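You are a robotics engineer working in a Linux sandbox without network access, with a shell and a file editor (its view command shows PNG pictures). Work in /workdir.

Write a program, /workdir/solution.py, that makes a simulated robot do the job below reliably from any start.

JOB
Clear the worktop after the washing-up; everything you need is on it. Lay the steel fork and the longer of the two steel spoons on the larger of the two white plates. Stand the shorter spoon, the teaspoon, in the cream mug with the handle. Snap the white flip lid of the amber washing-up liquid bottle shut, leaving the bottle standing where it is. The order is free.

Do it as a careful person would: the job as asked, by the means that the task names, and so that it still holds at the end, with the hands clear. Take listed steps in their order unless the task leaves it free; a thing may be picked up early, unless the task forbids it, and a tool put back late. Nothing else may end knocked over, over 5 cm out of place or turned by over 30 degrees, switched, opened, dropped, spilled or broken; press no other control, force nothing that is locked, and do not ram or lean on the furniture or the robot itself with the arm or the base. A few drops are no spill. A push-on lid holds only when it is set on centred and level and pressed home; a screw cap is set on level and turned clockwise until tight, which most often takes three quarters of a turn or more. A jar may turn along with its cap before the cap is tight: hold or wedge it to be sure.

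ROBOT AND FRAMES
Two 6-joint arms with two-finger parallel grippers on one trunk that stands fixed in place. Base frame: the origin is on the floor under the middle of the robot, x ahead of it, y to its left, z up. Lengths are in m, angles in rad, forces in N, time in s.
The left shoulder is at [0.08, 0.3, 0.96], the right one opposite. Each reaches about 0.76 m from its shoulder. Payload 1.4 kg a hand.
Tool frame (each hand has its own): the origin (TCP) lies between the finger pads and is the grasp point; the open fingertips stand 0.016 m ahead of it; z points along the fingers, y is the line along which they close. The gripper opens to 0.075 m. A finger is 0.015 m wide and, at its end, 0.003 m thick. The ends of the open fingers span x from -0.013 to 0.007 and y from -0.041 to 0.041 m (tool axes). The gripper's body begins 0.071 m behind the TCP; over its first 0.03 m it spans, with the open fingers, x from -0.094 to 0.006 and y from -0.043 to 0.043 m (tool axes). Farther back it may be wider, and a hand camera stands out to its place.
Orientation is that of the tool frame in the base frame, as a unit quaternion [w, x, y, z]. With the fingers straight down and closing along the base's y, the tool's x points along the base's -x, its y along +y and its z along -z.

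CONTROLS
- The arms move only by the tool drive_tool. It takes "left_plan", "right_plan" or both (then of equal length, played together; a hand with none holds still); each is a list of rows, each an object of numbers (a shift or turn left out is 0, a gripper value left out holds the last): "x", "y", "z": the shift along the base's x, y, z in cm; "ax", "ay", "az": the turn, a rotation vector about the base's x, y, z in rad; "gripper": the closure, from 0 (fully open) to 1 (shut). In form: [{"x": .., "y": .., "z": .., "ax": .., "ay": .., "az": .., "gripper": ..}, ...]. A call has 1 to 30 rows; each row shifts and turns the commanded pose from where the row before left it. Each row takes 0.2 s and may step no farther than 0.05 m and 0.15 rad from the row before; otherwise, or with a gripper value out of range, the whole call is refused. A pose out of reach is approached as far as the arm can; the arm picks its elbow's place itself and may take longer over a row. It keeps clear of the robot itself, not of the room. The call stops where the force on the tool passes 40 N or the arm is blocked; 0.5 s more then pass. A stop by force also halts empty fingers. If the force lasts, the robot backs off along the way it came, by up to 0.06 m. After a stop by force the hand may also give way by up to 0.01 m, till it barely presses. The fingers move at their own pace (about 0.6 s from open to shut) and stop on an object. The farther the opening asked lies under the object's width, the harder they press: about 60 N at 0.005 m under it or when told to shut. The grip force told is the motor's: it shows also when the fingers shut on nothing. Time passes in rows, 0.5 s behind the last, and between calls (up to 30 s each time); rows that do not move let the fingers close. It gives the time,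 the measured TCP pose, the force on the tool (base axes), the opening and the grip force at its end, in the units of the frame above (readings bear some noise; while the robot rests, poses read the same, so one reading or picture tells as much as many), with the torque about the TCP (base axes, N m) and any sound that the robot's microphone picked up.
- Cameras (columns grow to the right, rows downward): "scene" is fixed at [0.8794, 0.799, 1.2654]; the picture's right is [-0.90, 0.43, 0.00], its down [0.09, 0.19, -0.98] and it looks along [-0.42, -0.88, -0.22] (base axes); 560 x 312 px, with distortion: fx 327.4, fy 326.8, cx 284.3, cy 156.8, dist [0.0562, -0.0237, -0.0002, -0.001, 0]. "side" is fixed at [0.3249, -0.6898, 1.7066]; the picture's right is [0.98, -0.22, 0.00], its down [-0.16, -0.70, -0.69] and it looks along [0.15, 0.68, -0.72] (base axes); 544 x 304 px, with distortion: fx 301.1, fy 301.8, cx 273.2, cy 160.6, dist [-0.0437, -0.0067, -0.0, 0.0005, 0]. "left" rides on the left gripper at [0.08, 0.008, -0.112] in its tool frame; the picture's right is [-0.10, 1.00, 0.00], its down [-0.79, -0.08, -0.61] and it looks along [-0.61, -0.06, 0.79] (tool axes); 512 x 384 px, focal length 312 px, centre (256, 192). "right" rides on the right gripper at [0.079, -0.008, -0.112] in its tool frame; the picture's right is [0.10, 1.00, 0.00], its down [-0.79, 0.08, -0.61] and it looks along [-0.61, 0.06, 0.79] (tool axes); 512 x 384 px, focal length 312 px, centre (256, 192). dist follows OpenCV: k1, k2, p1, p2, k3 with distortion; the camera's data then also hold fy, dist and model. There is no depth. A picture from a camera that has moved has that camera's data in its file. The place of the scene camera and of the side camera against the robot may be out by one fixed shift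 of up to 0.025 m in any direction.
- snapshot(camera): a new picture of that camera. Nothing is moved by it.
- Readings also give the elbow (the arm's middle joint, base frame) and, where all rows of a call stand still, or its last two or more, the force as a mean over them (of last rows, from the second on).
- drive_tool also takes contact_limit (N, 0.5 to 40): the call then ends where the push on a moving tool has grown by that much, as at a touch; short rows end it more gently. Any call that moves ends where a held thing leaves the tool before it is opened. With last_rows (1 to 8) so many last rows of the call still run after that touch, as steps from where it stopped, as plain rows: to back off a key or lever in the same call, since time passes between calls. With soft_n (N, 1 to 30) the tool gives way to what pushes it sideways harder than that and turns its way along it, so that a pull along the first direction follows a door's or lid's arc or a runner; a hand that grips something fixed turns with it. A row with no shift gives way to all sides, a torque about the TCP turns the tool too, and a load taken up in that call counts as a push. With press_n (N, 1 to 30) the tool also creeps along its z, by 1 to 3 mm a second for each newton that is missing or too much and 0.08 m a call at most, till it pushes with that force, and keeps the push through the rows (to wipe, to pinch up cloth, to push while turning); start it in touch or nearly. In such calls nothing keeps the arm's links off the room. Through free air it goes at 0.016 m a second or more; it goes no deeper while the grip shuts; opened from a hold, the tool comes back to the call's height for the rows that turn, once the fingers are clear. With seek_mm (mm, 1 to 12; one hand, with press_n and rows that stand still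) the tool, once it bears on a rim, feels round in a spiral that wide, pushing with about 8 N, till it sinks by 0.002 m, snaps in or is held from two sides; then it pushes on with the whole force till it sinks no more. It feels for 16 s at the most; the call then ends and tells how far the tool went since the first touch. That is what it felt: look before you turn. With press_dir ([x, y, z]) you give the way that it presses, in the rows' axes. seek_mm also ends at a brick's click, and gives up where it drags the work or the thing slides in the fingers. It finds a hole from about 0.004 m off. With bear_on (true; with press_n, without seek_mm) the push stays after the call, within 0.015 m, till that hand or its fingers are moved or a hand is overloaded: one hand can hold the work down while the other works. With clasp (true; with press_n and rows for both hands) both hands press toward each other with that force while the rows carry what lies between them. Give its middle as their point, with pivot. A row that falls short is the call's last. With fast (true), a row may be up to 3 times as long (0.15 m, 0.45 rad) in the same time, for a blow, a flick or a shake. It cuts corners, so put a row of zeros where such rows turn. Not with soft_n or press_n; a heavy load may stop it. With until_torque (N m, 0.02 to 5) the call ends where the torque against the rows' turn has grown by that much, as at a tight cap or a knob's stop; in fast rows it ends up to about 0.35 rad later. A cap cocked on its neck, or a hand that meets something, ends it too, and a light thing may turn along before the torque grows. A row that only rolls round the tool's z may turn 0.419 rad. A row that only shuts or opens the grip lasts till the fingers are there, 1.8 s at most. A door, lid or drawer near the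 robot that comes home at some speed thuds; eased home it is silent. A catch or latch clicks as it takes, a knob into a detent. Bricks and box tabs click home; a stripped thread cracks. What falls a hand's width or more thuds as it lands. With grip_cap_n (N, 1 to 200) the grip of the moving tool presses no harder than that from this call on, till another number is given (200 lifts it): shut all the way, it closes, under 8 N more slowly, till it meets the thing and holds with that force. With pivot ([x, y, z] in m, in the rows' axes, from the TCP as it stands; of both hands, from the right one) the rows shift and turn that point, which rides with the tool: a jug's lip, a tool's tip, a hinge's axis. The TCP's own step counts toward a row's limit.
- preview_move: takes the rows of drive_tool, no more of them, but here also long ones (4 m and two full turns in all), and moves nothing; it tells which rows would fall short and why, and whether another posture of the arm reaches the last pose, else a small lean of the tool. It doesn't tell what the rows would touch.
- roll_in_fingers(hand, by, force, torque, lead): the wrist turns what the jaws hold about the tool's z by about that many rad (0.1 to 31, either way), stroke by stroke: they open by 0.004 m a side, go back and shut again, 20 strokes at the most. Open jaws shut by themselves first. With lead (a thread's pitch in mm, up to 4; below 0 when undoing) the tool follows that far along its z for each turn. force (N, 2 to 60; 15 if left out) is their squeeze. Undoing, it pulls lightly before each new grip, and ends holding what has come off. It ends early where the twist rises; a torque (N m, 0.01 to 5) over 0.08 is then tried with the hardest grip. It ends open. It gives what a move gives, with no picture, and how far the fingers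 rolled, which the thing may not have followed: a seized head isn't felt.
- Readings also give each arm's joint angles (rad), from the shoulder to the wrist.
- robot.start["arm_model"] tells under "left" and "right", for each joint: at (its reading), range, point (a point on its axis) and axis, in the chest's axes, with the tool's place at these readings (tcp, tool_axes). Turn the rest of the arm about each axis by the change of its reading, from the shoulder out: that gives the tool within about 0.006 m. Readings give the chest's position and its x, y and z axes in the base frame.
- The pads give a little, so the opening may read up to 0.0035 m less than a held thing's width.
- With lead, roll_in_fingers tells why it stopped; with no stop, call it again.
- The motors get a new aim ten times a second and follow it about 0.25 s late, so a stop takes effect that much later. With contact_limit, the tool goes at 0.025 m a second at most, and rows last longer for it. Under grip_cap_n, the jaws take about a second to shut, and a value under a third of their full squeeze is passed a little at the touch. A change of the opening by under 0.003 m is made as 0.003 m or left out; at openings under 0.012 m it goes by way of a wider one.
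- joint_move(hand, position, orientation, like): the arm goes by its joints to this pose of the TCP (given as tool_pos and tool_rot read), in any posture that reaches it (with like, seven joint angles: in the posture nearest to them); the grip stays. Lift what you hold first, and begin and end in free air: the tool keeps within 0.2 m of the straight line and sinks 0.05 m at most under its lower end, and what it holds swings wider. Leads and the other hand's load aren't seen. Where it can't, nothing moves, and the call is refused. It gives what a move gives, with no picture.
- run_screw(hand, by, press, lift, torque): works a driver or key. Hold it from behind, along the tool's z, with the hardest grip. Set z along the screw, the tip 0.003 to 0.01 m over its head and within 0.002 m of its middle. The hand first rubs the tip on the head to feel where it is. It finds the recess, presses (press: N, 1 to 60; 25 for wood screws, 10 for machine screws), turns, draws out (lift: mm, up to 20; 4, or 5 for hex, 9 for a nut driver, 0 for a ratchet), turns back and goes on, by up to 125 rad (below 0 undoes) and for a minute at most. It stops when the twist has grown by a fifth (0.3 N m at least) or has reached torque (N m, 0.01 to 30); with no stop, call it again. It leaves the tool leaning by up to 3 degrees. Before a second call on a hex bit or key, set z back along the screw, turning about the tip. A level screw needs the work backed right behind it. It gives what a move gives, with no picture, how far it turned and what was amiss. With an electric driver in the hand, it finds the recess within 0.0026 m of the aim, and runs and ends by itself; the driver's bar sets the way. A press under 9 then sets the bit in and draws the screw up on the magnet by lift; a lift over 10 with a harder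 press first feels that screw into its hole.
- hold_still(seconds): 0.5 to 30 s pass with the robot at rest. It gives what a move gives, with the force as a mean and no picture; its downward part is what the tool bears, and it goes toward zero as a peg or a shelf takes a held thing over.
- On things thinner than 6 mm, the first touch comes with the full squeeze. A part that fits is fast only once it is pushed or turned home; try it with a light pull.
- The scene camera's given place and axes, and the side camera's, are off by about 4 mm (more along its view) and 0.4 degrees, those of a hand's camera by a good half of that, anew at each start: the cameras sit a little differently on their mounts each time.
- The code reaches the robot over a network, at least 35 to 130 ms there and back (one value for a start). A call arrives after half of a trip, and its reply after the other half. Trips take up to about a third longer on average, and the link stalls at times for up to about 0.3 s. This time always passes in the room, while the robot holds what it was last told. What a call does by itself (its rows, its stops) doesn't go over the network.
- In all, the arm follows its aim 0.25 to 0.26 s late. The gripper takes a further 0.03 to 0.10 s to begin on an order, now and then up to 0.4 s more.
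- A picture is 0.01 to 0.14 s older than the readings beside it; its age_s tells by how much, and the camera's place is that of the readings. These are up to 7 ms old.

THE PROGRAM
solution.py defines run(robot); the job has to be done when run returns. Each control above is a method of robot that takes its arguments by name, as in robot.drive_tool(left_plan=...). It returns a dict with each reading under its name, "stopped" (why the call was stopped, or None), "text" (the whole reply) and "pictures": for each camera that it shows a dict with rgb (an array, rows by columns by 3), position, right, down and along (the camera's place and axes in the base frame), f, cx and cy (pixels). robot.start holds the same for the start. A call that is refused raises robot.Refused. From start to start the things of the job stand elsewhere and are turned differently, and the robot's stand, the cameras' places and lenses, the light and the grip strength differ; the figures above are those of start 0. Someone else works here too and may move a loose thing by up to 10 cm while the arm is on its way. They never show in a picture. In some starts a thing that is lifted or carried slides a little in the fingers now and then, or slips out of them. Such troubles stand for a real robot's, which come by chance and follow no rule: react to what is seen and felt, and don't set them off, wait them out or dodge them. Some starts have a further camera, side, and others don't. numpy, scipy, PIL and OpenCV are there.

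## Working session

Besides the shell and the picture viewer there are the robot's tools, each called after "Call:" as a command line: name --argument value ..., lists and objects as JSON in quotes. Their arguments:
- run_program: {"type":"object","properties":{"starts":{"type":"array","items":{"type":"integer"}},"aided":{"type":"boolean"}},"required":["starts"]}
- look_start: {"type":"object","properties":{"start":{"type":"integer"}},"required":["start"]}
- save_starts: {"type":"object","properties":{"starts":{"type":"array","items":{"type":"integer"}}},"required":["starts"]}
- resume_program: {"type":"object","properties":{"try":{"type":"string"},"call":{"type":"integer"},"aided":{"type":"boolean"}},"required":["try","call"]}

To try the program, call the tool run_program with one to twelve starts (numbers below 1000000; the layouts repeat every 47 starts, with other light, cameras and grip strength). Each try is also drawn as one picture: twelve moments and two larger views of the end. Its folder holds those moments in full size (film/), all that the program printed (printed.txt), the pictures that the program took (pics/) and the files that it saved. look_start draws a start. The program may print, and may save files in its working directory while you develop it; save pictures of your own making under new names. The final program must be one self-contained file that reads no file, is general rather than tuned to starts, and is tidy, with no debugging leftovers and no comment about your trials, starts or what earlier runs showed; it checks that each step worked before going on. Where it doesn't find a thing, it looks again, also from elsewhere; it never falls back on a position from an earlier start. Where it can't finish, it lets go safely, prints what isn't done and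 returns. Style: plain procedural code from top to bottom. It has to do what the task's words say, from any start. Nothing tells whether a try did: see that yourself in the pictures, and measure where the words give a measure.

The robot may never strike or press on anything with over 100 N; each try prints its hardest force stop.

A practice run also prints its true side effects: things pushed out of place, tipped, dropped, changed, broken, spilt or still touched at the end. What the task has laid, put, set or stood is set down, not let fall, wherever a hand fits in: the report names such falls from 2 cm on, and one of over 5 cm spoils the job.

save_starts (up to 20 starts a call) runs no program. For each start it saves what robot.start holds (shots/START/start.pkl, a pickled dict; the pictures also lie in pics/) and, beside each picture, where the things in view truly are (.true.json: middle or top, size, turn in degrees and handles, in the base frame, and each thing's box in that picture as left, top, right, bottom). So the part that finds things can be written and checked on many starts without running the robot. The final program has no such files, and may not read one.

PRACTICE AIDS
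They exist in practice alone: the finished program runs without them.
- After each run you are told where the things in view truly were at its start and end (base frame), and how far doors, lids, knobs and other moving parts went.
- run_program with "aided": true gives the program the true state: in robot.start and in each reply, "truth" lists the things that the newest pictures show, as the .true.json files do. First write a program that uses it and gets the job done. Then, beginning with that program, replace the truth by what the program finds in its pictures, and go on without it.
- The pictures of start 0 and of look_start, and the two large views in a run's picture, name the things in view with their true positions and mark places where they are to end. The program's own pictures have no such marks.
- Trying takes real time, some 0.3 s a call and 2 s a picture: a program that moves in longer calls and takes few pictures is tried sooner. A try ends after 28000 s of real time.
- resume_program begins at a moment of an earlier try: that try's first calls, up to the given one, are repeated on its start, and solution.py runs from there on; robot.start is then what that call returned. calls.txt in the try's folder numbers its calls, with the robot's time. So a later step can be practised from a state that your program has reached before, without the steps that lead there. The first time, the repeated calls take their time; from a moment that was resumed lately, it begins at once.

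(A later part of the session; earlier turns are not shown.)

```bash
cd /workdir && cat src/p1_arm.py src/p5_ways.py
```

```text
"""Clear the worktop: fork and spoon onto the dinner plate, teaspoon into the mug, flip lid shut.

The arms' readings are some degrees off, so every hand-camera picture is tied to the earlier ones
by the speckle of the worktop, and all poses are corrected by what those ties tell.
"""
import cv2
import numpy as np
from scipy import ndimage
from scipy.spatial import KDTree
from scipy.spatial.transform import Rotation

HANDS = ("left", "right")
SIDE = {"left": 1.0, "right": -1.0}
JOINTS = [0, 1, 3, 4, 5, 6]
REST_POSTURE = np.array([0.0, 0.14, 2.065, 0.935, 1.57, 0.0])
JOINT_OFFSETS = np.radians([0.4, 0.3, 0.4, 3.0, 2.0, 2.2])
UPPER_ARM_AT_TRUNK = -0.9
UP = np.array([0.0, 0.0, 1.0])
TOP = 0.9
FULL_WIDTH = 0.075
FINGERTIP = np.array([0.002, 0.0, 0.016])


# ---------------------------------------------------------------- geometry

def turn(vector):
    """Rotation matrices from rotation vectors."""
    vector = np.asarray(vector, float)
    return Rotation.from_rotvec(vector.reshape(-1, 3)).as_matrix().reshape(vector.shape + (3,))


def turn_vector(matrix):
    return Rotation.from_matrix(matrix).as_rotvec()


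def apply(matrix, vector):
    return np.einsum("...ij,...j->...i", matrix, vector)


def norm(vector):
    return np.linalg.norm(vector, axis=-1)


def level(angle):
    """Level unit vectors with the given headings."""
    return np.stack([np.cos(angle), np.sin(angle), np.zeros_like(angle)], -1)


def heading(vector):
    return np.arctan2(vector[..., 1], vector[..., 0])


def wrap(angle):
    return (angle + np.pi) % (2 * np.pi) - np.pi


def cross_matrix(vector):
    return np.cross(np.eye(3), vector[..., None, :])


def combinations(*choices):
    return [grid.ravel() for grid in np.meshgrid(*choices, indexing="ij")]


def frame(place, axes=np.eye(3)):
    """Frames, as 4 x 4 matrices, from their places and axes."""
    shape = np.broadcast_shapes(np.shape(place)[:-1], axes.shape[:-2])
    frames = np.tile(np.eye(4), shape + (1, 1))
    frames[..., :3, :3], frames[..., :3, 3] = axes, place
    return frames


def parts(frames):
    return frames[..., :3, 3], frames[..., :3, :3]


def carried(frames, points):
    """Where a list of points, given in a frame's own axes, lies for each of the frames."""
    return apply(frames[..., None, :3, :3], points) + frames[..., None, :3, 3]


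def raised(frames, height):
    return frame(height * UP) @ frames


def backed(frames, distance):
    return frames @ frame(-distance * UP)


def tool_axes(ahead, tilt, bank=0.0):
    """Tool orientation with the camera behind, the fingers tilted ahead and banked to the left."""
    ahead, tilt, bank = np.broadcast_arrays(ahead, tilt, bank)
    return (turn(ahead[..., None] * UP) @ turn(bank[..., None] * [1.0, 0, 0])
            @ turn(tilt[..., None] * [0, -1.0, 0]) @ np.diag([-1.0, 1.0, -1.0]))


# ---------------------------------------------------------------- the arms

def read_pose(readings, hand):
    w, x, y, z = readings[hand + "_tool_rot"]
    return np.array(readings[hand + "_tool_pos"]), Rotation.from_quat([x, y, z, w]).as_matrix()


def picture_axes(picture):
    axes = np.column_stack([picture["right"], picture["down"], picture["along"]])
    return Rotation.from_matrix(axes).as_matrix()


def forward(arm, joints):
    """Tool place and axes, and a point and the axis of each joint, at the given joint readings."""
    axes, shift, points, pins = np.eye(3), np.zeros(joints.shape[:-1] + (3,)), [], []
    for k, (point, pin) in enumerate(zip(arm["points"], arm["pins"])):
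        points.append(axes @ point + shift)
        axes = axes @ turn((joints[..., k, None] - arm["at"][k]) * pin)
        pins.append(axes @ pin)
        shift = points[-1] - axes @ point
    return axes @ arm["tcp"] + shift, axes @ arm["axes"], np.stack(points, -2), np.stack(pins, -2)


def link_angles(arm, place, axes):
    """Closed-form angles between the links for a tool pose."""
    upper, fore, short = arm["lengths"]
    wrist = place + axes @ arm["wrist"]
    swing = heading(wrist - arm["points"][0])
    out, fingers = level(swing), axes[..., 2]
    pitch = np.arctan2(-fingers[..., 2], (fingers * out).sum(-1))
    yaw = np.arcsin(np.clip((fingers * level(swing + np.pi / 2)).sum(-1), -1, 1))
    normal = np.sin(pitch)[..., None] * out + np.cos(pitch)[..., None] * UP
    roll = np.arctan2((axes[..., 1] * normal).sum(-1), -(axes[..., 0] * normal).sum(-1))
    reach = ((wrist - arm["points"][0]) * out).sum(-1) - arm["offset"] - short * np.cos(pitch)
    rise = wrist[..., 2] - arm["points"][1, 2] + short * np.sin(pitch)
    bend = np.arccos(np.clip((reach**2 + rise**2 - upper**2 - fore**2) / (2 * upper * fore), -1, 1))
    lift = np.arctan2(-rise, reach) - np.arctan2(fore * np.sin(bend), upper + fore * np.cos(bend))
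    return np.stack([swing, lift, bend, pitch - lift - bend, yaw, roll], -1)


def describe_arm(start, hand):
    model, chest = start["arm_model"][hand], np.array(start["chest position"])
    points, pins = np.array(model["point"])[JOINTS] + chest, np.array(model["axis"])[JOINTS]
    arm = {"at": np.array(model["at"])[JOINTS], "range": np.array(model["range"])[JOINTS],
           "points": points, "pins": pins / norm(pins)[:, None], "tcp": model["tcp"] + chest,
           "axes": Rotation.from_matrix(np.transpose(model["tool_axes"])).as_matrix()}
    arm["range"][1, 0] = max(arm["range"][1, 0], UPPER_ARM_AT_TRUNK)
    wrist = points[5] + pins[5] * ((points[4] - points[5]) @ pins[5])
    arm["wrist"] = (wrist - arm["tcp"]) @ arm["axes"]
    arm["lengths"] = norm(np.array([points[2], points[3], wrist]) - points[1:4])
    arm["offset"] = norm((points[1] - points[0])[:2])
    arm["angles"] = link_angles(arm, arm["tcp"], arm["axes"])
    nudged = link_angles(arm, *forward(arm, arm["at"] + 0.05 * np.eye(6))[:2])
    arm["signs"] = np.sign(np.diag(nudged - arm["angles"]))
    arm["rest_shifts"] = joint_modes(arm, REST_POSTURE)[0][:3]
    place, axes = read_pose(start, hand)
    picture = start["pictures"][hand]
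    arm["camera"] = (picture["position"] - place) @ axes
    arm["camera_axes"] = axes.T @ picture_axes(picture)
    arm["aim"] = inverse(arm, place, axes)[0]
    return arm


def inverse(arm, place, axes):
    """Joint readings for a read tool pose, and the angle left to the nearest limit."""
    angles = link_angles(arm, place, axes)
    joints = arm["at"] + arm["signs"] * (angles - arm["angles"])
    slack = np.minimum(joints - arm["range"][:, 0], arm["range"][:, 1] - joints).min(-1)
    return joints, np.minimum(slack, 0.5 * (angles[..., 2] - 0.05))


def joint_modes(arm, joints):
    """Shift and turn of the tool by typical joint offsets and by the joints' sag under weight."""
    place, axes, points, pins = forward(arm, joints)
    moves = np.concatenate([np.cross(pins, place[..., None, :] - points), pins], -1)
    moves = np.swapaxes(moves, -1, -2)
    hand = place + axes @ (0.85 * arm["wrist"])
    lever = np.cross(pins, hand[..., None, :] - points)[..., None, :, 2]
    return np.concatenate([moves * JOINT_OFFSETS, 0.03 * moves * lever], -1), axes


def error_modes(arm, joints):
    """Shift and turn of the tool by one standard deviation of each fault that an arm may have.
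    The arm is set up so that its joints' faults leave the tool's place right in the rest posture."""
    moves, axes = joint_modes(arm, joints)
    moves[..., :3, :] -= arm["rest_shifts"]
    none = np.zeros_like(axes)
    return np.concatenate([moves, np.concatenate([0.002 * axes, none], -2),
                           np.concatenate([none, 0.005 * axes], -2),
                           np.concatenate([none + 0.0015 * np.eye(3), none], -2)], -1)


def local_error(joints, others):
    """Covariance of the part of the error that only similar postures share."""
    likeness = np.exp(-0.5 * (norm(joints[..., None, :] - others) / 0.6) ** 2)
    return likeness[..., None] * np.repeat([0.0008, 0.003], 3) ** 2


def pose_error(job, hand, joints):
    """Expected shift and turn from the read tool pose to the true one."""
    arm = job["arms"][hand]
    if "faults" not in arm:
        return np.zeros_like(joints)
    local = (local_error(joints, arm["postures"]) * arm["weights"]).sum(-2)
    return error_modes(arm, joints) @ arm["faults"] + local


def true_tool(job, hand, joints):
    place, axes = forward(job["arms"][hand], joints)[:2]
    error = pose_error(job, hand, joints)
    return frame(place + error[..., :3], turn(error[..., 3:]) @ axes)


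def joints_for(job, hand, tools):
    """Joint readings that bring the tool truly to the given frames, and their slack."""
    arm, (place, axes) = job["arms"][hand], parts(tools)
    joints, slack = inverse(arm, place, axes)
    for _ in range(2):
        error = pose_error(job, hand, joints)
        joints, slack = inverse(arm, place - error[..., :3], turn(-error[..., 3:]) @ axes)
    return joints, slack


def joints_now(job, hand):
    return inverse(job["arms"][hand], *read_pose(job["now"], hand))[0]


def tool_now(job, hand):
    return true_tool(job, hand, joints_now(job, hand))


def drive(job, hand, rows):
    """Play rows for one hand; tell whether it got to their end, or nearly."""
    robot, arm = job["robot"], job["arms"][hand]
    for first in range(0, len(rows), 30):
        try:
            job["now"] = reply = robot.drive_tool(**{hand + "_plan": rows[first:first + 30]})
        except robot.Refused:
            reply = dict(job["now"], stopped="refused")
        job["clicked"] |= "click" in str(reply.get("heard"))
        if reply["stopped"] or "out of reach" in reply["text"]:
            short = norm(forward(arm, arm["aim"])[0] - reply[hand + "_tool_pos"])
            arm["aim"] = joints_now(job, hand)
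            return not reply["stopped"] and short < 0.02
    return True


def follow(job, hand, postures, step):
    """Command one set of joint readings after another, easing in and out, in rows of at most a step."""
    arm = job["arms"][hand]
    postures = np.clip(postures, *(arm["range"] + [0.02, -0.02]).T)
    path = np.concatenate(np.linspace([arm["aim"], *postures[:-1]], postures, 5, axis=1))
    places, axes = forward(arm, path)[:2]
    efforts = np.max([norm(np.diff(places, axis=0)), np.abs(np.diff(path, axis=0)).max(-1) / 6,
                      norm(turn_vector(axes[1:] @ np.swapaxes(axes[:-1], 1, 2))) / 4], axis=0)
    done = np.r_[0, np.cumsum(efforts + 1e-9)]
    count = np.arange(int(done[-1] / step) + 4)
    pace = np.cumsum(np.min([count / 2, (count[::-1] + 1) / 4, np.ones(len(count))], axis=0))
    marks = np.column_stack([np.interp(pace / pace[-1], done / done[-1], joint) for joint in path.T])
    places, axes = forward(arm, marks)[:2]
    steps = np.hstack([100 * np.diff(places, axis=0),
                       turn_vector(axes[1:] @ np.swapaxes(axes[:-1], 1, 2))])
    arm["aim"] = path[-1]
    return drive(job, hand, [dict(zip(("x", "y", "z", "ax", "ay", "az"), row)) for row in steps.tolist()])


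def move_to(job, hand, tool, step=0.015):
    """Drive the tool straight to a true frame."""
    (here, facing), (place, axes) = parts(true_tool(job, hand, job["arms"][hand]["aim"])), parts(tool)
    share = np.linspace(0.1, 1, 10)[:, None]
    way = frame(here + share * (place - here), turn(share * turn_vector(axes @ facing.T)) @ facing)
    return follow(job, hand, joints_for(job, hand, way)[0], step)


def shift(job, hand, offset, step=0.008):
    """Shift the commanded pose without turning it."""
    return move_to(job, hand, frame(offset) @ true_tool(job, hand, job["arms"][hand]["aim"]), step)


def creep(job, hand, tool):
    """Slowly command as much more as the soft joints stand away from a true frame nearby."""
    rest = joints_for(job, hand, tool)[0] - joints_now(job, hand)
    return follow(job, hand, [job["arms"][hand]["aim"] + rest], 0.005)


def settle(job, hand, tool, fine=0.0015, near=0.008):
    """Make up for what the soft joints have left of the way to a true frame; tell whether it is near."""
    for _ in range(3):
        if fine < norm(parts(tool_now(job, hand) - tool)[0]) < 0.03:
            creep(job, hand, tool)
    return norm(parts(tool_now(job, hand) - tool)[0]) < near


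def set_width(job, hand, width):
    drive(job, hand, [{"gripper": 1 - width / FULL_WIDTH}, {}])
    return job["now"][hand + "_width"]


# ---------------------------------------------------------------- keeping clear of things

# Balls that cover the hand: x, y and z in the tool's frame, and the radius.
FINGER_BALLS = np.array([[0.001, 0.001, 0.01, 0.005], [-0.003, 0.0, -0.002, 0.009],
                         [-0.01, 0.001, -0.02, 0.016], [-0.008, 0.008, -0.046, 0.02],
                         [-0.04, 0.004, -0.046, 0.02], [-0.074, 0.002, -0.048, 0.018]])
HAND_BALLS = np.array([[x, y, -0.078, 0.022] for x in (-0.012, -0.044, -0.076) for y in (-0.03, 0.03)]
                      + [[-0.044, 0, -0.125, 0.034], [-0.044, 0, -0.166, 0.04],
                         [0.085, 0, -0.118, 0.025], [0.04, 0, -0.115, 0.014]])
LINK_RADIUS = 0.044
# Upright posts and tubes that cover each thing: x and y in its own frame, height of the top,
# outer and inner radius.
POSTS = {"plate": [[0, 0, PLATE_RIM, PLATE_RADIUS, 0.09]], "mug": [[0, 0, MUG_RIM, MUG_RADIUS, 0.034]],
         "bottle": [[0, 0, 0.17, 0.04, 0], [0, 0, 0.235, 0.022, 0]],
         "spray": [[-0.036, 0, 0.135, 0.022, 0], [-0.016, 0, 0.16, 0.028, 0], [0, 0, 0.175, 0.03, 0],
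                   [0.016, 0, 0.16, 0.028, 0], [0.036, 0, 0.135, 0.022, 0], [-0.053, 0, 0.27, 0.015, 0],
                   [-0.028, 0, 0.27, 0.017, 0], [0, 0, 0.27, 0.023, 0], [0.029, 0, 0.262, 0.015, 0]],
         **{name: [[x, 0, z + 0.001, y, 0] for x, y, z in outline(profile)[::2, 1]]
            for name, profile in PROFILES.items()}}


def piece_frame(poses):
    """Frames of pieces at poses without roll."""
    x, y, facing, lift, slope = np.moveaxis(poses[..., :5], -1, 0)
    axes = turn(facing[..., None] * UP) @ turn(slope[..., None] * [0, -1.0, 0])
    return frame(np.stack([x, y, TOP + lift], -1), axes)


def pose_under(piece):
    """The flat pose under a piece's frame."""
    return np.r_[piece[:2, 3], heading(piece[:3, 0]), 0, 0, 0]


def post_gaps(job, points, skip):
    """Distance of each point from the nearest of all known things but some."""
    gaps = np.full(points.shape[:-1], 1.0)
    for name, thing in job["things"].items():
        own = np.array(POSTS[name])
        near = norm(points[..., :2] - thing["pose"][:2]) < 0.25
        near &= (points[..., 2] < TOP + own[:, 2].max() + 0.12) & (name not in skip)
        handle = [[*place, 0.018, 0] for place in thing.get("handle", [])]
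        posts = np.array([*np.column_stack([laid_at(own[:, :3], thing["pose"]), own[:, 3:]]), *handle])
        away = points[near][:, None] - posts[:, :3]
        out = norm(away[..., :2])
        aside = out - np.clip(out, posts[:, 4], posts[:, 3])
        gaps[near] = np.minimum(gaps[near], np.hypot(aside, np.maximum(away[..., 2], 0)).min(-1))
    return gaps


def clearance(job, hand, joints, width, skip=(), load=None):
    """Least gap that an arm leaves to the worktop and to things; its load, a piece's name and frame
    in the hand, needs half as much. To work on the skipped things, the fingertips may come down."""
    fingers = (FINGER_BALLS + [0, width / 2, 0, 0])[:, None] * [[1, 1, 1, 1], [1, -1, 1, 1]]
    balls = np.vstack([fingers.reshape(-1, 4), HAND_BALLS])
    tools, points = true_tool(job, hand, joints), forward(job["arms"][hand], joints)[2]
    links = np.concatenate([np.linspace(points[..., 2, :], points[..., 3, :], 5, axis=-2),
                            points[..., 4:5, :]], -2)
    centres = np.concatenate([carried(tools, balls[:, :3]), links], -2)
    radii = np.r_[balls[:, 3], [LINK_RADIUS] * 6]
    gaps = [post_gaps(job, centres, skip) - radii, (centres[..., 2] - TOP - radii)[..., 6 * bool(skip):]]
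    if load:
        profile = PROFILES[load[0]]
        spine = carried(tools @ load[1], profile * [1, 0, 1])
        gaps.append(2 * (np.minimum(post_gaps(job, spine, skip), spine[..., 2] - TOP) - 0.6 * profile[:, 1]))
    return np.concatenate(gaps, -1).min(-1)


def strain(job, hand, tools, *body):
    """How near each tool frame is to the arm's limits and to things; infinite where too near."""
    joints, slack = joints_for(job, hand, tools)
    costs, within = np.full(slack.shape, np.inf), slack > 0.04
    if within.any():
        gaps = in_batches(lambda some: clearance(job, hand, some, *body), joints[within])
        costs[within] = np.where(gaps > 0.004, 0.03 / slack[within] + 0.012 / (gaps + 1e-9), np.inf)
    return costs


def station(job, hand, swing, reach, height, tilt, twist=0.0):
    """Tool frames by swing away from the robot's middle, reach, height over the worktop, tilt and
    twist of the fingers, the angles in degrees."""
    swing, reach, height, tilt, twist = np.broadcast_arrays(swing, reach, height, tilt, twist)
    ahead = SIDE[hand] * np.radians(swing)
    place = reach[..., None] * level(ahead) + (TOP + height[..., None]) * UP
    twisted = turn(-SIDE[hand] * np.radians(twist)[..., None] * UP)
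    return frame(job["arms"][hand]["points"][0] * [1, 1, 0] + place,
                 tool_axes(ahead, np.radians(tilt)) @ twisted)


def travel(job, hand, tool, load=None):
    """Go to a tool frame through free air, by a detour if need be; tell whether it got there."""
    first, last = job["arms"][hand]["aim"], joints_for(job, hand, tool)[0]
    swing, reach, height = combinations(np.arange(-55, 40, 15), [0.2, 0.3, 0.42], [0.12, 0.2, 0.28])
    detours = np.column_stack(combinations([0, -0.14, -0.07, 0.07], [0, -0.08, 0.08],
                                           [0, 0.015, 0.03, 0.06, 0.12]))
    vias, slack = joints_for(job, hand, np.concatenate([
        frame(detours) @ true_tool(job, hand, 0.5 * (first + last)),
        station(job, hand, swing, reach, height, 280 * height - 18)]))
    vias[:, 5] = 0.5 * (first[5] + last[5])
    vias = np.vstack([0.5 * (first + last), vias[slack > 0.04]])
    paths = np.concatenate([np.linspace(first, vias, 12, axis=1), np.linspace(vias, last, 12, axis=1)], 1)
    gaps = clearance(job, hand, paths, job["now"][hand + "_width"], (), load)
    costs = norm(np.diff(paths, axis=1)).sum(-1) + (np.maximum(0.035 - gaps, 0) ** 2).sum(-1) / 0.025**2
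    costs[gaps.min(-1) < min(0.005, gaps[0, 0] - 0.002)] = np.inf
    return np.isfinite(costs.min()) and follow(job, hand, paths[costs.argmin()], 0.02 if load else 0.03)


def park(job, hand):
    """Take a hand out of the way, clear of the worktop."""
    rest = station(job, hand, 35, 0.2, 0.15, 20)
    if norm(parts(tool_now(job, hand) - rest)[0]) > 0.03:
        travel(job, hand, rest)


def make_way(job, hand):
    park(job, "right" if hand == "left" else "left")


def look_at(job, hand, points, others=(), load=None, from_above=5):
    """Take a picture that shows the points well, from another place than the other views."""
    arm = job["arms"][hand]
    bearing = SIDE[hand] * np.degrees(heading(points.mean(0) - arm["points"][0]))
    swing, reach, height, tilt = combinations(
        np.clip(bearing + np.arange(-24, 25, 8), -50, 35), np.arange(0.2, 0.58, 0.06),
        np.arange(0.1, 0.33, 0.035), np.arange(0, 85, 8))
    tools = station(job, hand, swing, reach, height, tilt)
    mounted = dict(job["views"][0], place=arm["camera"], axes=arm["camera_axes"])
    width = job["now"][hand + "_width"]
    free = cv2.blur(free_of_fingers(arm, mounted, width), (31, 31), borderType=cv2.BORDER_CONSTANT)
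    shown = sample(free, project(mounted, carried(np.linalg.inv(tools), points))).mean(-1) / 255
    eyes = carried(tools, arm["camera"][None])[:, 0]
    sight = eyes - points.mean(0)
    costs = 6 * (1 - shown) + 3 * np.maximum(norm(sight), 0.22) - from_above * sight[:, 2] / norm(sight)
    for view in others:
        costs += 1.5 * np.exp(-(norm(eyes - view["place"]) / 0.08) ** 2)
    costs += strain(job, hand, tools, width, (), load)
    travel(job, hand, tools[costs.argmin()], load)
    return look(job, hand)
```

```bash
cd /workdir && cat src/p6_things.py src/p7_handling.py
```

```text
# ---------------------------------------------------------------- knowing where things are

# Stations from which each hand looks the worktop over.
SURVEY = np.array([(22, 0.22, 0.165, 16, 0), (-6, 0.22, 0.165, 16, 0), (-34, 0.25, 0.175, 18, 0),
                   (-36, 0.29, 0.22, 33, 25), (-10, 0.25, 0.22, 33, 0), (18, 0.26, 0.22, 33, -20)])
SURVEY_SHIFTS = np.array([(0, 0, 0, 0, 0), (12, 0.04, 0, 4, 0), (-10, 0.06, 0.01, 5, 0)])
ANYWHERE = np.zeros(6), 2.0
SOLIDS = ("plate", "mug", "bottle", "spray")


def note(job, name, views, near, reach):
    """Search the views for a thing near a pose, note its pose and tell whether it was found."""
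    if name in PROFILES:
        pose, score = find_piece(job, views, name, near, reach)
    elif name == "spray":
        pose, score = find_spray(views)
    else:
        pose, score = find_solid(views, name, near, reach)
    dbg_note(job, name, pose, score, len(views))  #DBG
    if score < (0.38 if name in PROFILES else 0.22):
        return False
    job["things"][name] = {"pose": pose, "views": list(views)}
    if name == "mug":
        job["things"][name]["handle"] = find_mug_handle(views, pose)
    return True


def note_pieces(job, views):
    """Find the missing cutlery in the views, the clearest piece first, and look closer at an unclear
    one. A short piece's outline also fits on a longer piece, so it counts a little less."""
    missing = [name for name in job["to do"] if name in PROFILES and name not in job["things"]]
    while missing:
        found = {name: find_piece(job, views, name, *ANYWHERE) for name in missing}
        name = max(missing, key=lambda each: found[each][1] * PROFILES[each][-1, 0] ** 0.5)
        missing.remove(name)
        pose, score = found[name]
        dbg_note(job, name, pose, score, len(views))  #DBG
        if score > 0.55:
            job["things"][name] = {"pose": pose, "views": list(views)}
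        elif score > 0.15:
            find_again(job, nearer_hand(job, pose), name, pose)


def survey(job, wanted):
    """Look the whole worktop over with both hands, again from elsewhere while wanted things are missing."""
    first = len(job["views"])
    for change in SURVEY_SHIFTS:
        for hand in HANDS:
            make_way(job, hand)
            set_width(job, hand, 0)
            for settings in SURVEY + change:
                travel(job, hand, station(job, hand, *settings))
                look(job, hand)
        views = job["views"][first:]
        map_worktop(job, views)
        for name in SOLIDS:
            if name not in job["things"]:
                note(job, name, views, *ANYWHERE)
        note_pieces(job, views)
        if job["things"].keys() >= wanted:
            return True
    return False


def landmarks(name, pose):
    """Points that a view of the whole thing, with its outline, shows."""
    if name in PROFILES:
        return laid_at(outline(PROFILES[name])[::2, 0], pose)
    angle, height, radius = np.transpose(SILHOUETTES[name][2])[:3]
    return laid_at(1.13 * radius[:, None] * level(np.radians(angle + 180) - pose[2]) + height[:, None] * UP, pose)


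def confirm(job, name, view, needed=0.15):
    """Tell whether a new view agrees with a thing's noted place, and if so refine its pose.
    A view that shows less than the needed share of that place does not."""
    thing = job["things"][name]
    views, pose = thing["views"] + [view], thing["pose"]
    if name in PROFILES:
        pose = refine_piece(job, views, name, pose[None])[0][0]
        score = edge_support([view], laid_at(outline(PROFILES[name]), pose), 1.5).mean()
    else:
        pose = refine_solid(views, name, pose[None], True)[0][0]
        score = silhouette_scores([view], name, pose[None], 0.018 if name == "plate" else 0.005, True)[0]
    seen = sample(view["free"], project(view, landmarks(name, pose))).mean() / 255
    dbg_confirm(job, name, pose, thing["pose"], seen, score)  #DBG
    if seen < 0.15:
        return seen >= needed
    if score > 0.3 * seen:
        thing.update(pose=pose, views=views)
    return score > 0.3 * seen


def find_again(job, hand, name, near, load=None):
    """Search for a thing round a pose, with ever more views, and tell whether it was found."""
    job["things"].pop(name, None)
    views, around = [], level(np.linspace(0, 2 * np.pi, 12, endpoint=False))
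    for attempt in range(5):
        views.append(look_at(job, hand, np.r_[near[:2], TOP] + (0.09 + 0.02 * attempt) * around, views, load))
        if attempt >= 2 and note(job, name, views, near, 0.22):
            return True
    return False


def check_place(job, hand, name, load=None):
    """Look at a thing afresh, and search for it if it has been moved."""
    pose = job["things"][name]["pose"]
    view = look_at(job, hand, landmarks(name, pose), load=load)
    return confirm(job, name, view) or find_again(job, hand, name, pose, load)


def nearer_hand(job, place):
    """The hand on a place's side of the worktop, with the other one out of its way."""
    hand = "left" if place[1] > 0 else "right"
    make_way(job, hand)
    return hand


# ---------------------------------------------------------------- planning grasps and goals

# Places along each piece where it may be pinched, the best first.
GRIP_AT = {"fork": [-0.014, -0.034, 0.004, -0.06, 0.048, 0.078],
           "spoon": [-0.01, -0.032, 0.008, 0.022, -0.056, 0.061],
           "teaspoon": [-0.014, -0.021, -0.028, 0.008, -0.045, 0.045]}
STEEL_THICKNESS = 0.0025
HOVERS, CARRY = (0.075, 0.055, 0.04), 0.045


def lying(job, name):
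    """The frame that a piece would have face up where it lies."""
    return piece_frame(resting(job, name, job["things"][name]["pose"][None] * [1, 1, 1, 0, 0, 0])[0])


def grasps(job, name):
    """Tool frames, in a piece's frame, that pinch it across with the fingertips on the worktop, and how
    awkward each is: the more so, the less of the piece stands above the higher fingertip."""
    along, flip, tilt, bank = combinations(GRIP_AT[name], [0, np.pi], np.radians(np.arange(-30, 41, 10)),
                                           np.radians([-22, -15, -9, -4, 0, 4, 9, 15, 22]))
    axes, profile, pose = tool_axes(flip, tilt, bank), PROFILES[name], job["things"][name]["pose"]
    spine = carried(np.linalg.inv(lying(job, name)), laid_at(profile * [1, 0, 1], pose))
    half, aside, height = (np.interp(along, profile[:, 0], column) for column in (profile[:, 1], *spine.T[1:]))
    height += STEEL_THICKNESS * (abs(pose[5]) > 1)
    pinches = np.column_stack([along, aside, height])
    tips = pinches - (height - half * np.abs(bank))[:, None] * axes[..., 2] / axes[:, 2:, 2]
    bite = np.maximum(height - (0.013 + 2 * half) * np.abs(bank), 0.001)
    awkward = (1.5 * tilt**2 + 20 * bank**2 + 25 * np.abs(along - along[0]) + (0.004 / bite) ** 2
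               + 2 * (half > 0.01))
    return frame(tips - axes @ FINGERTIP, axes), awkward


def opening(name, grasp):
    """How far the fingers open round a piece at a grasp."""
    return 0.018 + 2 * np.interp(grasp[0, 3], *PROFILES[name].T[:2])


def crowding(job, name, frames, skip):
    """How near a piece comes to other things in each frame; infinite where too near."""
    profile = PROFILES[name]
    gaps = (post_gaps(job, carried(frames, profile * [1, 0, 0]), skip) - profile[:, 1]).min(-1)
    return np.where(gaps > 0.002, 0.008 / (gaps + 1e-9), np.inf)


def plate_goals(job, name):
    """Frames of a piece over the plate and lying on it beside its middle, and their costs."""
    facing, aside = combinations(np.radians(np.arange(0, 360, 15)), [-0.046, -0.034, -0.022, 0.022, 0.034, 0.046])
    middles = job["things"]["plate"]["pose"][:2] + aside[:, None] * level(facing + np.pi / 2)[:, :2]
    poses = resting(job, name, flat_poses(middles, facing))
    ends = piece_frame(poses)
    costs = 40 * np.abs(aside) + crowding(job, name, ends, (name, "plate"))
    return raised(piece_frame(flat_poses(middles, facing)), CARRY), ends, costs


def mug_goals(job, name):
    """Frames of a piece hanging over the mug and standing in it, and their costs."""
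    facing, lean, gap = combinations(np.radians(np.arange(90, 271, 10)), np.radians([0, 8, 15, 22]), [0.003, 0.009])
    axes = turn(facing[:, None] * UP) @ turn((np.pi / 2 - lean)[:, None] * [0, 1.0, 0])
    foot = np.r_[job["things"]["mug"]["pose"][:2], TOP] - axes @ (PROFILES[name][-1] * [1, 0, 0.7])
    inside = 0.045 * np.tan(lean)[:, None] * level(facing) + (MUG_FLOOR + gap[:, None]) * UP
    return frame(foot + (MUG_RIM + 0.018) * UP, axes), frame(foot + inside, axes), 6 * (lean - 0.15) ** 2 + 60 * gap


def hover_costs(job, hand, tools):
    """The cost of hovering with open fingers at each of the distances from the tool frames."""
    return np.array([0.3 * strain(job, hand, backed(tools, distance), FULL_WIDTH) + 25 * (HOVERS[0] - distance)
                     for distance in HOVERS])


def taking_costs(job, hand, name, tools, width):
    """The cost of taking a piece at each of the tool frames, with the fingers so far apart.
    Frames like those that have missed before cost more."""
    skip = (name, "plate") if carried(tools, FINGERTIP[None])[..., 2].min() > TOP + 0.005 else (name,)
    costs = (strain(job, hand, tools, width, skip) + hover_costs(job, hand, tools).min(0)
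             + 0.3 * strain(job, hand, raised(tools, CARRY), 0, skip))
    apart, turned = parts(tools - np.reshape(job["missed"], (-1, 1, 4, 4)))
    return costs + 0.3 * np.exp(-(norm(apart) / 0.015) ** 2 - (norm(norm(turned)) / 0.6) ** 2).sum(0) ** 2


def goal_costs(job, hand, name, grasp, goals, start):
    """The cost of bringing a piece, held by a grasp, from a tool frame to each of its goals."""
    overs, ends, costs = goals
    way = joints_for(job, hand, overs @ grasp)[0] - joints_for(job, hand, start)[0]
    return (costs + 0.2 * norm(way) + 0.5 * strain(job, hand, overs @ grasp, 0, (name,))
            + strain(job, hand, ends @ grasp, opening(name, grasp), (name,)))


def plans(job, name, goals):
    """Pairs of hand and grasp that can take a piece, and the cost of each for every goal."""
    (choices, awkward), pairs, costs = grasps(job, name), [None], [goals[2] + np.inf]
    piece = lying(job, name)
    for hand in HANDS:
        taking = awkward + np.concatenate([taking_costs(job, hand, name, piece @ some, opening(name, some.mean(0)))
                                           for some in np.split(choices, len(GRIP_AT[name]))])
        for k in np.argsort(taking)[:min(90, np.isfinite(taking).sum())]:
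            pairs.append((hand, choices[k]))
            costs.append(taking[k] + goal_costs(job, hand, name, choices[k], goals, piece @ choices[k]))
    return pairs, np.array(costs)


def worktop_goals(job, name, near):
    """Frames of a piece over and on free parts of the worktop near a place, and their costs."""
    x, y, facing = combinations(np.arange(-0.15, 0.13, 0.03), np.arange(-0.2, 0.21, 0.05), np.arange(0, 360, 15))
    ends = piece_frame(flat_poses(near[:2] + np.column_stack([x, y]), np.radians(facing)))
    costs = 4 * np.hypot(x, y) + 2 * crowding(job, name, ends, (name,))
    costs[~on_worktop(job, carried(ends, surround(name, 0.01)), 0.015).all(-1)] = np.inf
    keep = np.argsort(costs)[:min(600, np.isfinite(costs).sum() + 1)]
    return raised(ends[keep], CARRY), ends[keep], costs[keep]


def onward_costs(job, name, frames, goals):
    """The least cost of taking a piece from each frame and bringing it to one of the goals, at once
    or by way of another of the frames."""
    choices, awkward = grasps(job, name)
    handy = awkward < awkward.min() + 2.7
    choices, awkward, costs = choices[handy], awkward[handy], []
    for hand in HANDS:
        placing = awkward + [goal_costs(job, hand, name, grasp, goals, goals[0] @ grasp).min() for grasp in choices]
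        costs += [placing[k] + taking_costs(job, hand, name, frames @ choices[k], opening(name, choices[k]))
                  for k in np.argsort(placing)[:24]]
    apart = 2 * norm(frames[:, None, :3, 0] - frames[:, :3, 0]) + 20 * norm(frames[:, None, :3, 3] - frames[:, :3, 3])
    return (np.min(costs, axis=0) + 2 * apart + 4 * (apart > 0)).min(-1)


def goals_of(job, name):
    return mug_goals(job, name) if name == "teaspoon" else plate_goals(job, name)


def room_costs(job, name, ends):
    """How costly it is to lay the piece that is still to come opposite each of the frames."""
    other = "fork" if name == "spoon" else "spoon"
    if name == "teaspoon" or other not in job["things"] or on_plate(job, other):
        return 0
    goals, middle = plate_goals(job, other), job["things"]["plate"]["pose"][:2]
    sides = heading(ends[:, None, :2, 3] - middle) - heading(goals[1][:, :2, 3] - middle)
    return np.where(np.cos(sides) < -0.95, plans(job, other, goals)[1].min(0), 9).min(-1)


def choose_move(job, name):
    """A hand and grasp for a piece, or None, and its goals: those of the job or, where these are
    hard to reach, places on the worktop from which they are easier."""
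    overs, ends, costs = goals = goals_of(job, name)
    direct = overs, ends, costs + room_costs(job, name, ends)
    pairs, totals = plans(job, name, direct)
    least = totals.min() - direct[2].min()
    if not least < 6:
        overs, ends, costs = worktop_goals(job, name, job["things"][name]["pose"])
        halfway = overs, ends, costs + onward_costs(job, name, ends, goals)
        others, sums = plans(job, name, halfway)
        if not least < sums.min():
            return others[sums.min(-1).argmin()], halfway, None
    return pairs[totals.min(-1).argmin()], direct, "mug" if name == "teaspoon" else "plate"


# ---------------------------------------------------------------- handling the cutlery

def holding(job, hand):
    """Tell whether the shut fingers have something between them."""
    return set_width(job, hand, 0) > 0.0006


def withdraw(job, hand, tool, width):
    """Open the fingers to a width and draw them back from a tool frame, till they shut on nothing."""
    distance = HOVERS[hover_costs(job, hand, tool[None]).argmin()]
    for more in (0, 0.02, 0.04):
        set_width(job, hand, width + more / 2)
        move_to(job, hand, backed(tool, distance + more))
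        if not holding(job, hand):
            break


def lift(job, hand, name, tool):
    """Raise the piece held at a tool frame, first drawing it away if it could catch under the plate's rim."""
    if "plate" in job["things"]:
        out = laid_at(surround(name, 0), job["things"][name]["pose"])[:, :2] - job["things"]["plate"]["pose"][:2]
        overlap = PLATE_RADIUS + 0.012 - norm(out).min()
        if 0 < overlap < 0.055:
            tool = frame(overlap * level(heading(out[norm(out).argmin()]))) @ tool
            move_to(job, hand, raised(tool, 0.004), 0.005)
            st(job, hand, "drawn", tool)  #DBG
    return move_to(job, hand, raised(tool, CARRY), 0.01)


def pick_up(job, hand, name, grasp):
    """Pinch a piece and lift it; tell whether it is in the hand."""
    tool = lying(job, name) @ grasp
    hover = HOVERS[hover_costs(job, hand, tool[None]).argmin()]
    set_width(job, hand, 0)
    if not travel(job, hand, backed(tool, hover)):
        return False
    st(job, hand, "hover", backed(tool, hover))  #DBG
    set_width(job, hand, FULL_WIDTH)
    if not confirm(job, name, look(job, hand), 0):
        return False
    tool = lying(job, name) @ grasp
    set_width(job, hand, opening(name, grasp))
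    if (move_to(job, hand, backed(tool, 0.02)) and settle(job, hand, backed(tool, 0.02))
            and confirm(job, name, look(job, hand), 0)):
        st(job, hand, "near", backed(tool, 0.02))  #DBG
        shift(job, hand, 0.026 * tool[:3, 2])
        st(job, hand, "down", tool)  #DBG
        if holding(job, hand) and lift(job, hand, name, tool) and holding(job, hand):
            st(job, hand, "lifted", raised(tool, CARRY)); inhand(job, hand, name, grasp)  #DBG
            return True
    st(job, hand, "MISSED", tool)  #DBG
    withdraw(job, hand, tool, opening(name, grasp))
    return False


def deliver(job, hand, name, grasp, goals, target):
    """Carry the piece in the hand to the best of its goals and set it down there, or else back where it
    lay. The plate or mug that is the target is looked at on the way. Return where the piece was let go."""
    load, origin = (name, np.linalg.inv(grasp)), lying(job, name) @ grasp
    del job["things"][name]
    for attempt in range(5):
        costs = goal_costs(job, hand, name, grasp, goals, tool_now(job, hand))
        over, end = goals[0][costs.argmin()] @ grasp, goals[1][costs.argmin()] @ grasp
        there = np.isfinite(costs.min()) and travel(job, hand, over, load) and settle(job, hand, over)
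        st(job, hand, "over", over); inhand(job, hand, name, grasp)  #DBG
        if there and (not target or confirm(job, target, look(job, hand), 0)) and holding(job, hand):
            low = raised(end, 0.006)
            there = move_to(job, hand, low, 0.01) and settle(job, hand, low, near=0.014)
            st(job, hand, "low", low); inhand(job, hand, name, grasp)  #DBG
            if there and (not target or confirm(job, target, look(job, hand), 0)):
                shift(job, hand, -0.006 * UP)
                break
            move_to(job, hand, over, 0.01)
        if not holding(job, hand):
            return pose_under(tool_now(job, hand) @ load[1])
        if target and attempt < 3 and check_place(job, hand, target, load):
            goals = goals_of(job, name)
        else:
            goals, target = worktop_goals(job, name, parts(origin)[0]), None
    else:
        end = origin
        travel(job, hand, raised(end, CARRY), load)
        move_to(job, hand, end, 0.008)
    st(job, hand, "end", end)  #DBG
    withdraw(job, hand, end, opening(name, grasp))
    return pose_under(end @ load[1])


def on_plate(job, name):
    """Tell whether a piece is known to lie on the plate with its whole length."""
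    return name in job["things"] and ground(job, laid_at(surround(name, 0), job["things"][name]["pose"])).all()


def stands_in_mug(job, hand, place):
    """Look whether a spoon that was let go at a place stands in the mug."""
    mug, views = job["things"].get("mug"), []
    if not mug or norm(place[:2] - mug["pose"][:2]) > 0.07:
        return False
    for count in range(5):
        views.append(look_at(job, hand, landmarks("mug", mug["pose"]) + 0.02 * UP, views))
        if count >= 2:
            mug["pose"] = find_solid(views, "mug", mug["pose"], 0.12)[0]
            top, score = find_leaning_handle(views, mug["pose"])
            print("in mug", round(float(score), 2), top, len(job["views"])); tr(job, "teaspoon")  #DBG
            if score > 0.22:
                mug["handle"] = np.vstack([mug["handle"], top + 0.015 * UP])
                return True
    return False


def put_away(job, name):
    """Bring a piece of cutlery to its place, again if need be; tell whether it was seen there."""
    home = "mug" if name == "teaspoon" else "plate"
    for _ in range(8):
        if not (job["things"].keys() >= {name, home} or survey(job, {name, home})):
            return False
        if home == "plate" and on_plate(job, name):
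            return True
        choice, goals, target = choose_move(job, name)
        place = job["things"][name]["pose"]
        if not choice:
            print("== NO PLAN", name)  #DBG
            find_again(job, nearer_hand(job, place), name, place)
            return False
        hand, grasp = choice
        print("==", name, hand, gdesc(grasp), target)  #DBG
        make_way(job, hand)
        if target == "mug" and not check_place(job, hand, "mug"):
            continue
        if pick_up(job, hand, name, grasp):
            place = deliver(job, hand, name, grasp, goals, target)
            if home == "mug" and stands_in_mug(job, hand, place):
                return True
        else:
            job["missed"].append(lying(job, name) @ grasp)
            set_width(job, hand, 0)
        find_again(job, hand, name, place)
    return home == "plate" and on_plate(job, name)
```

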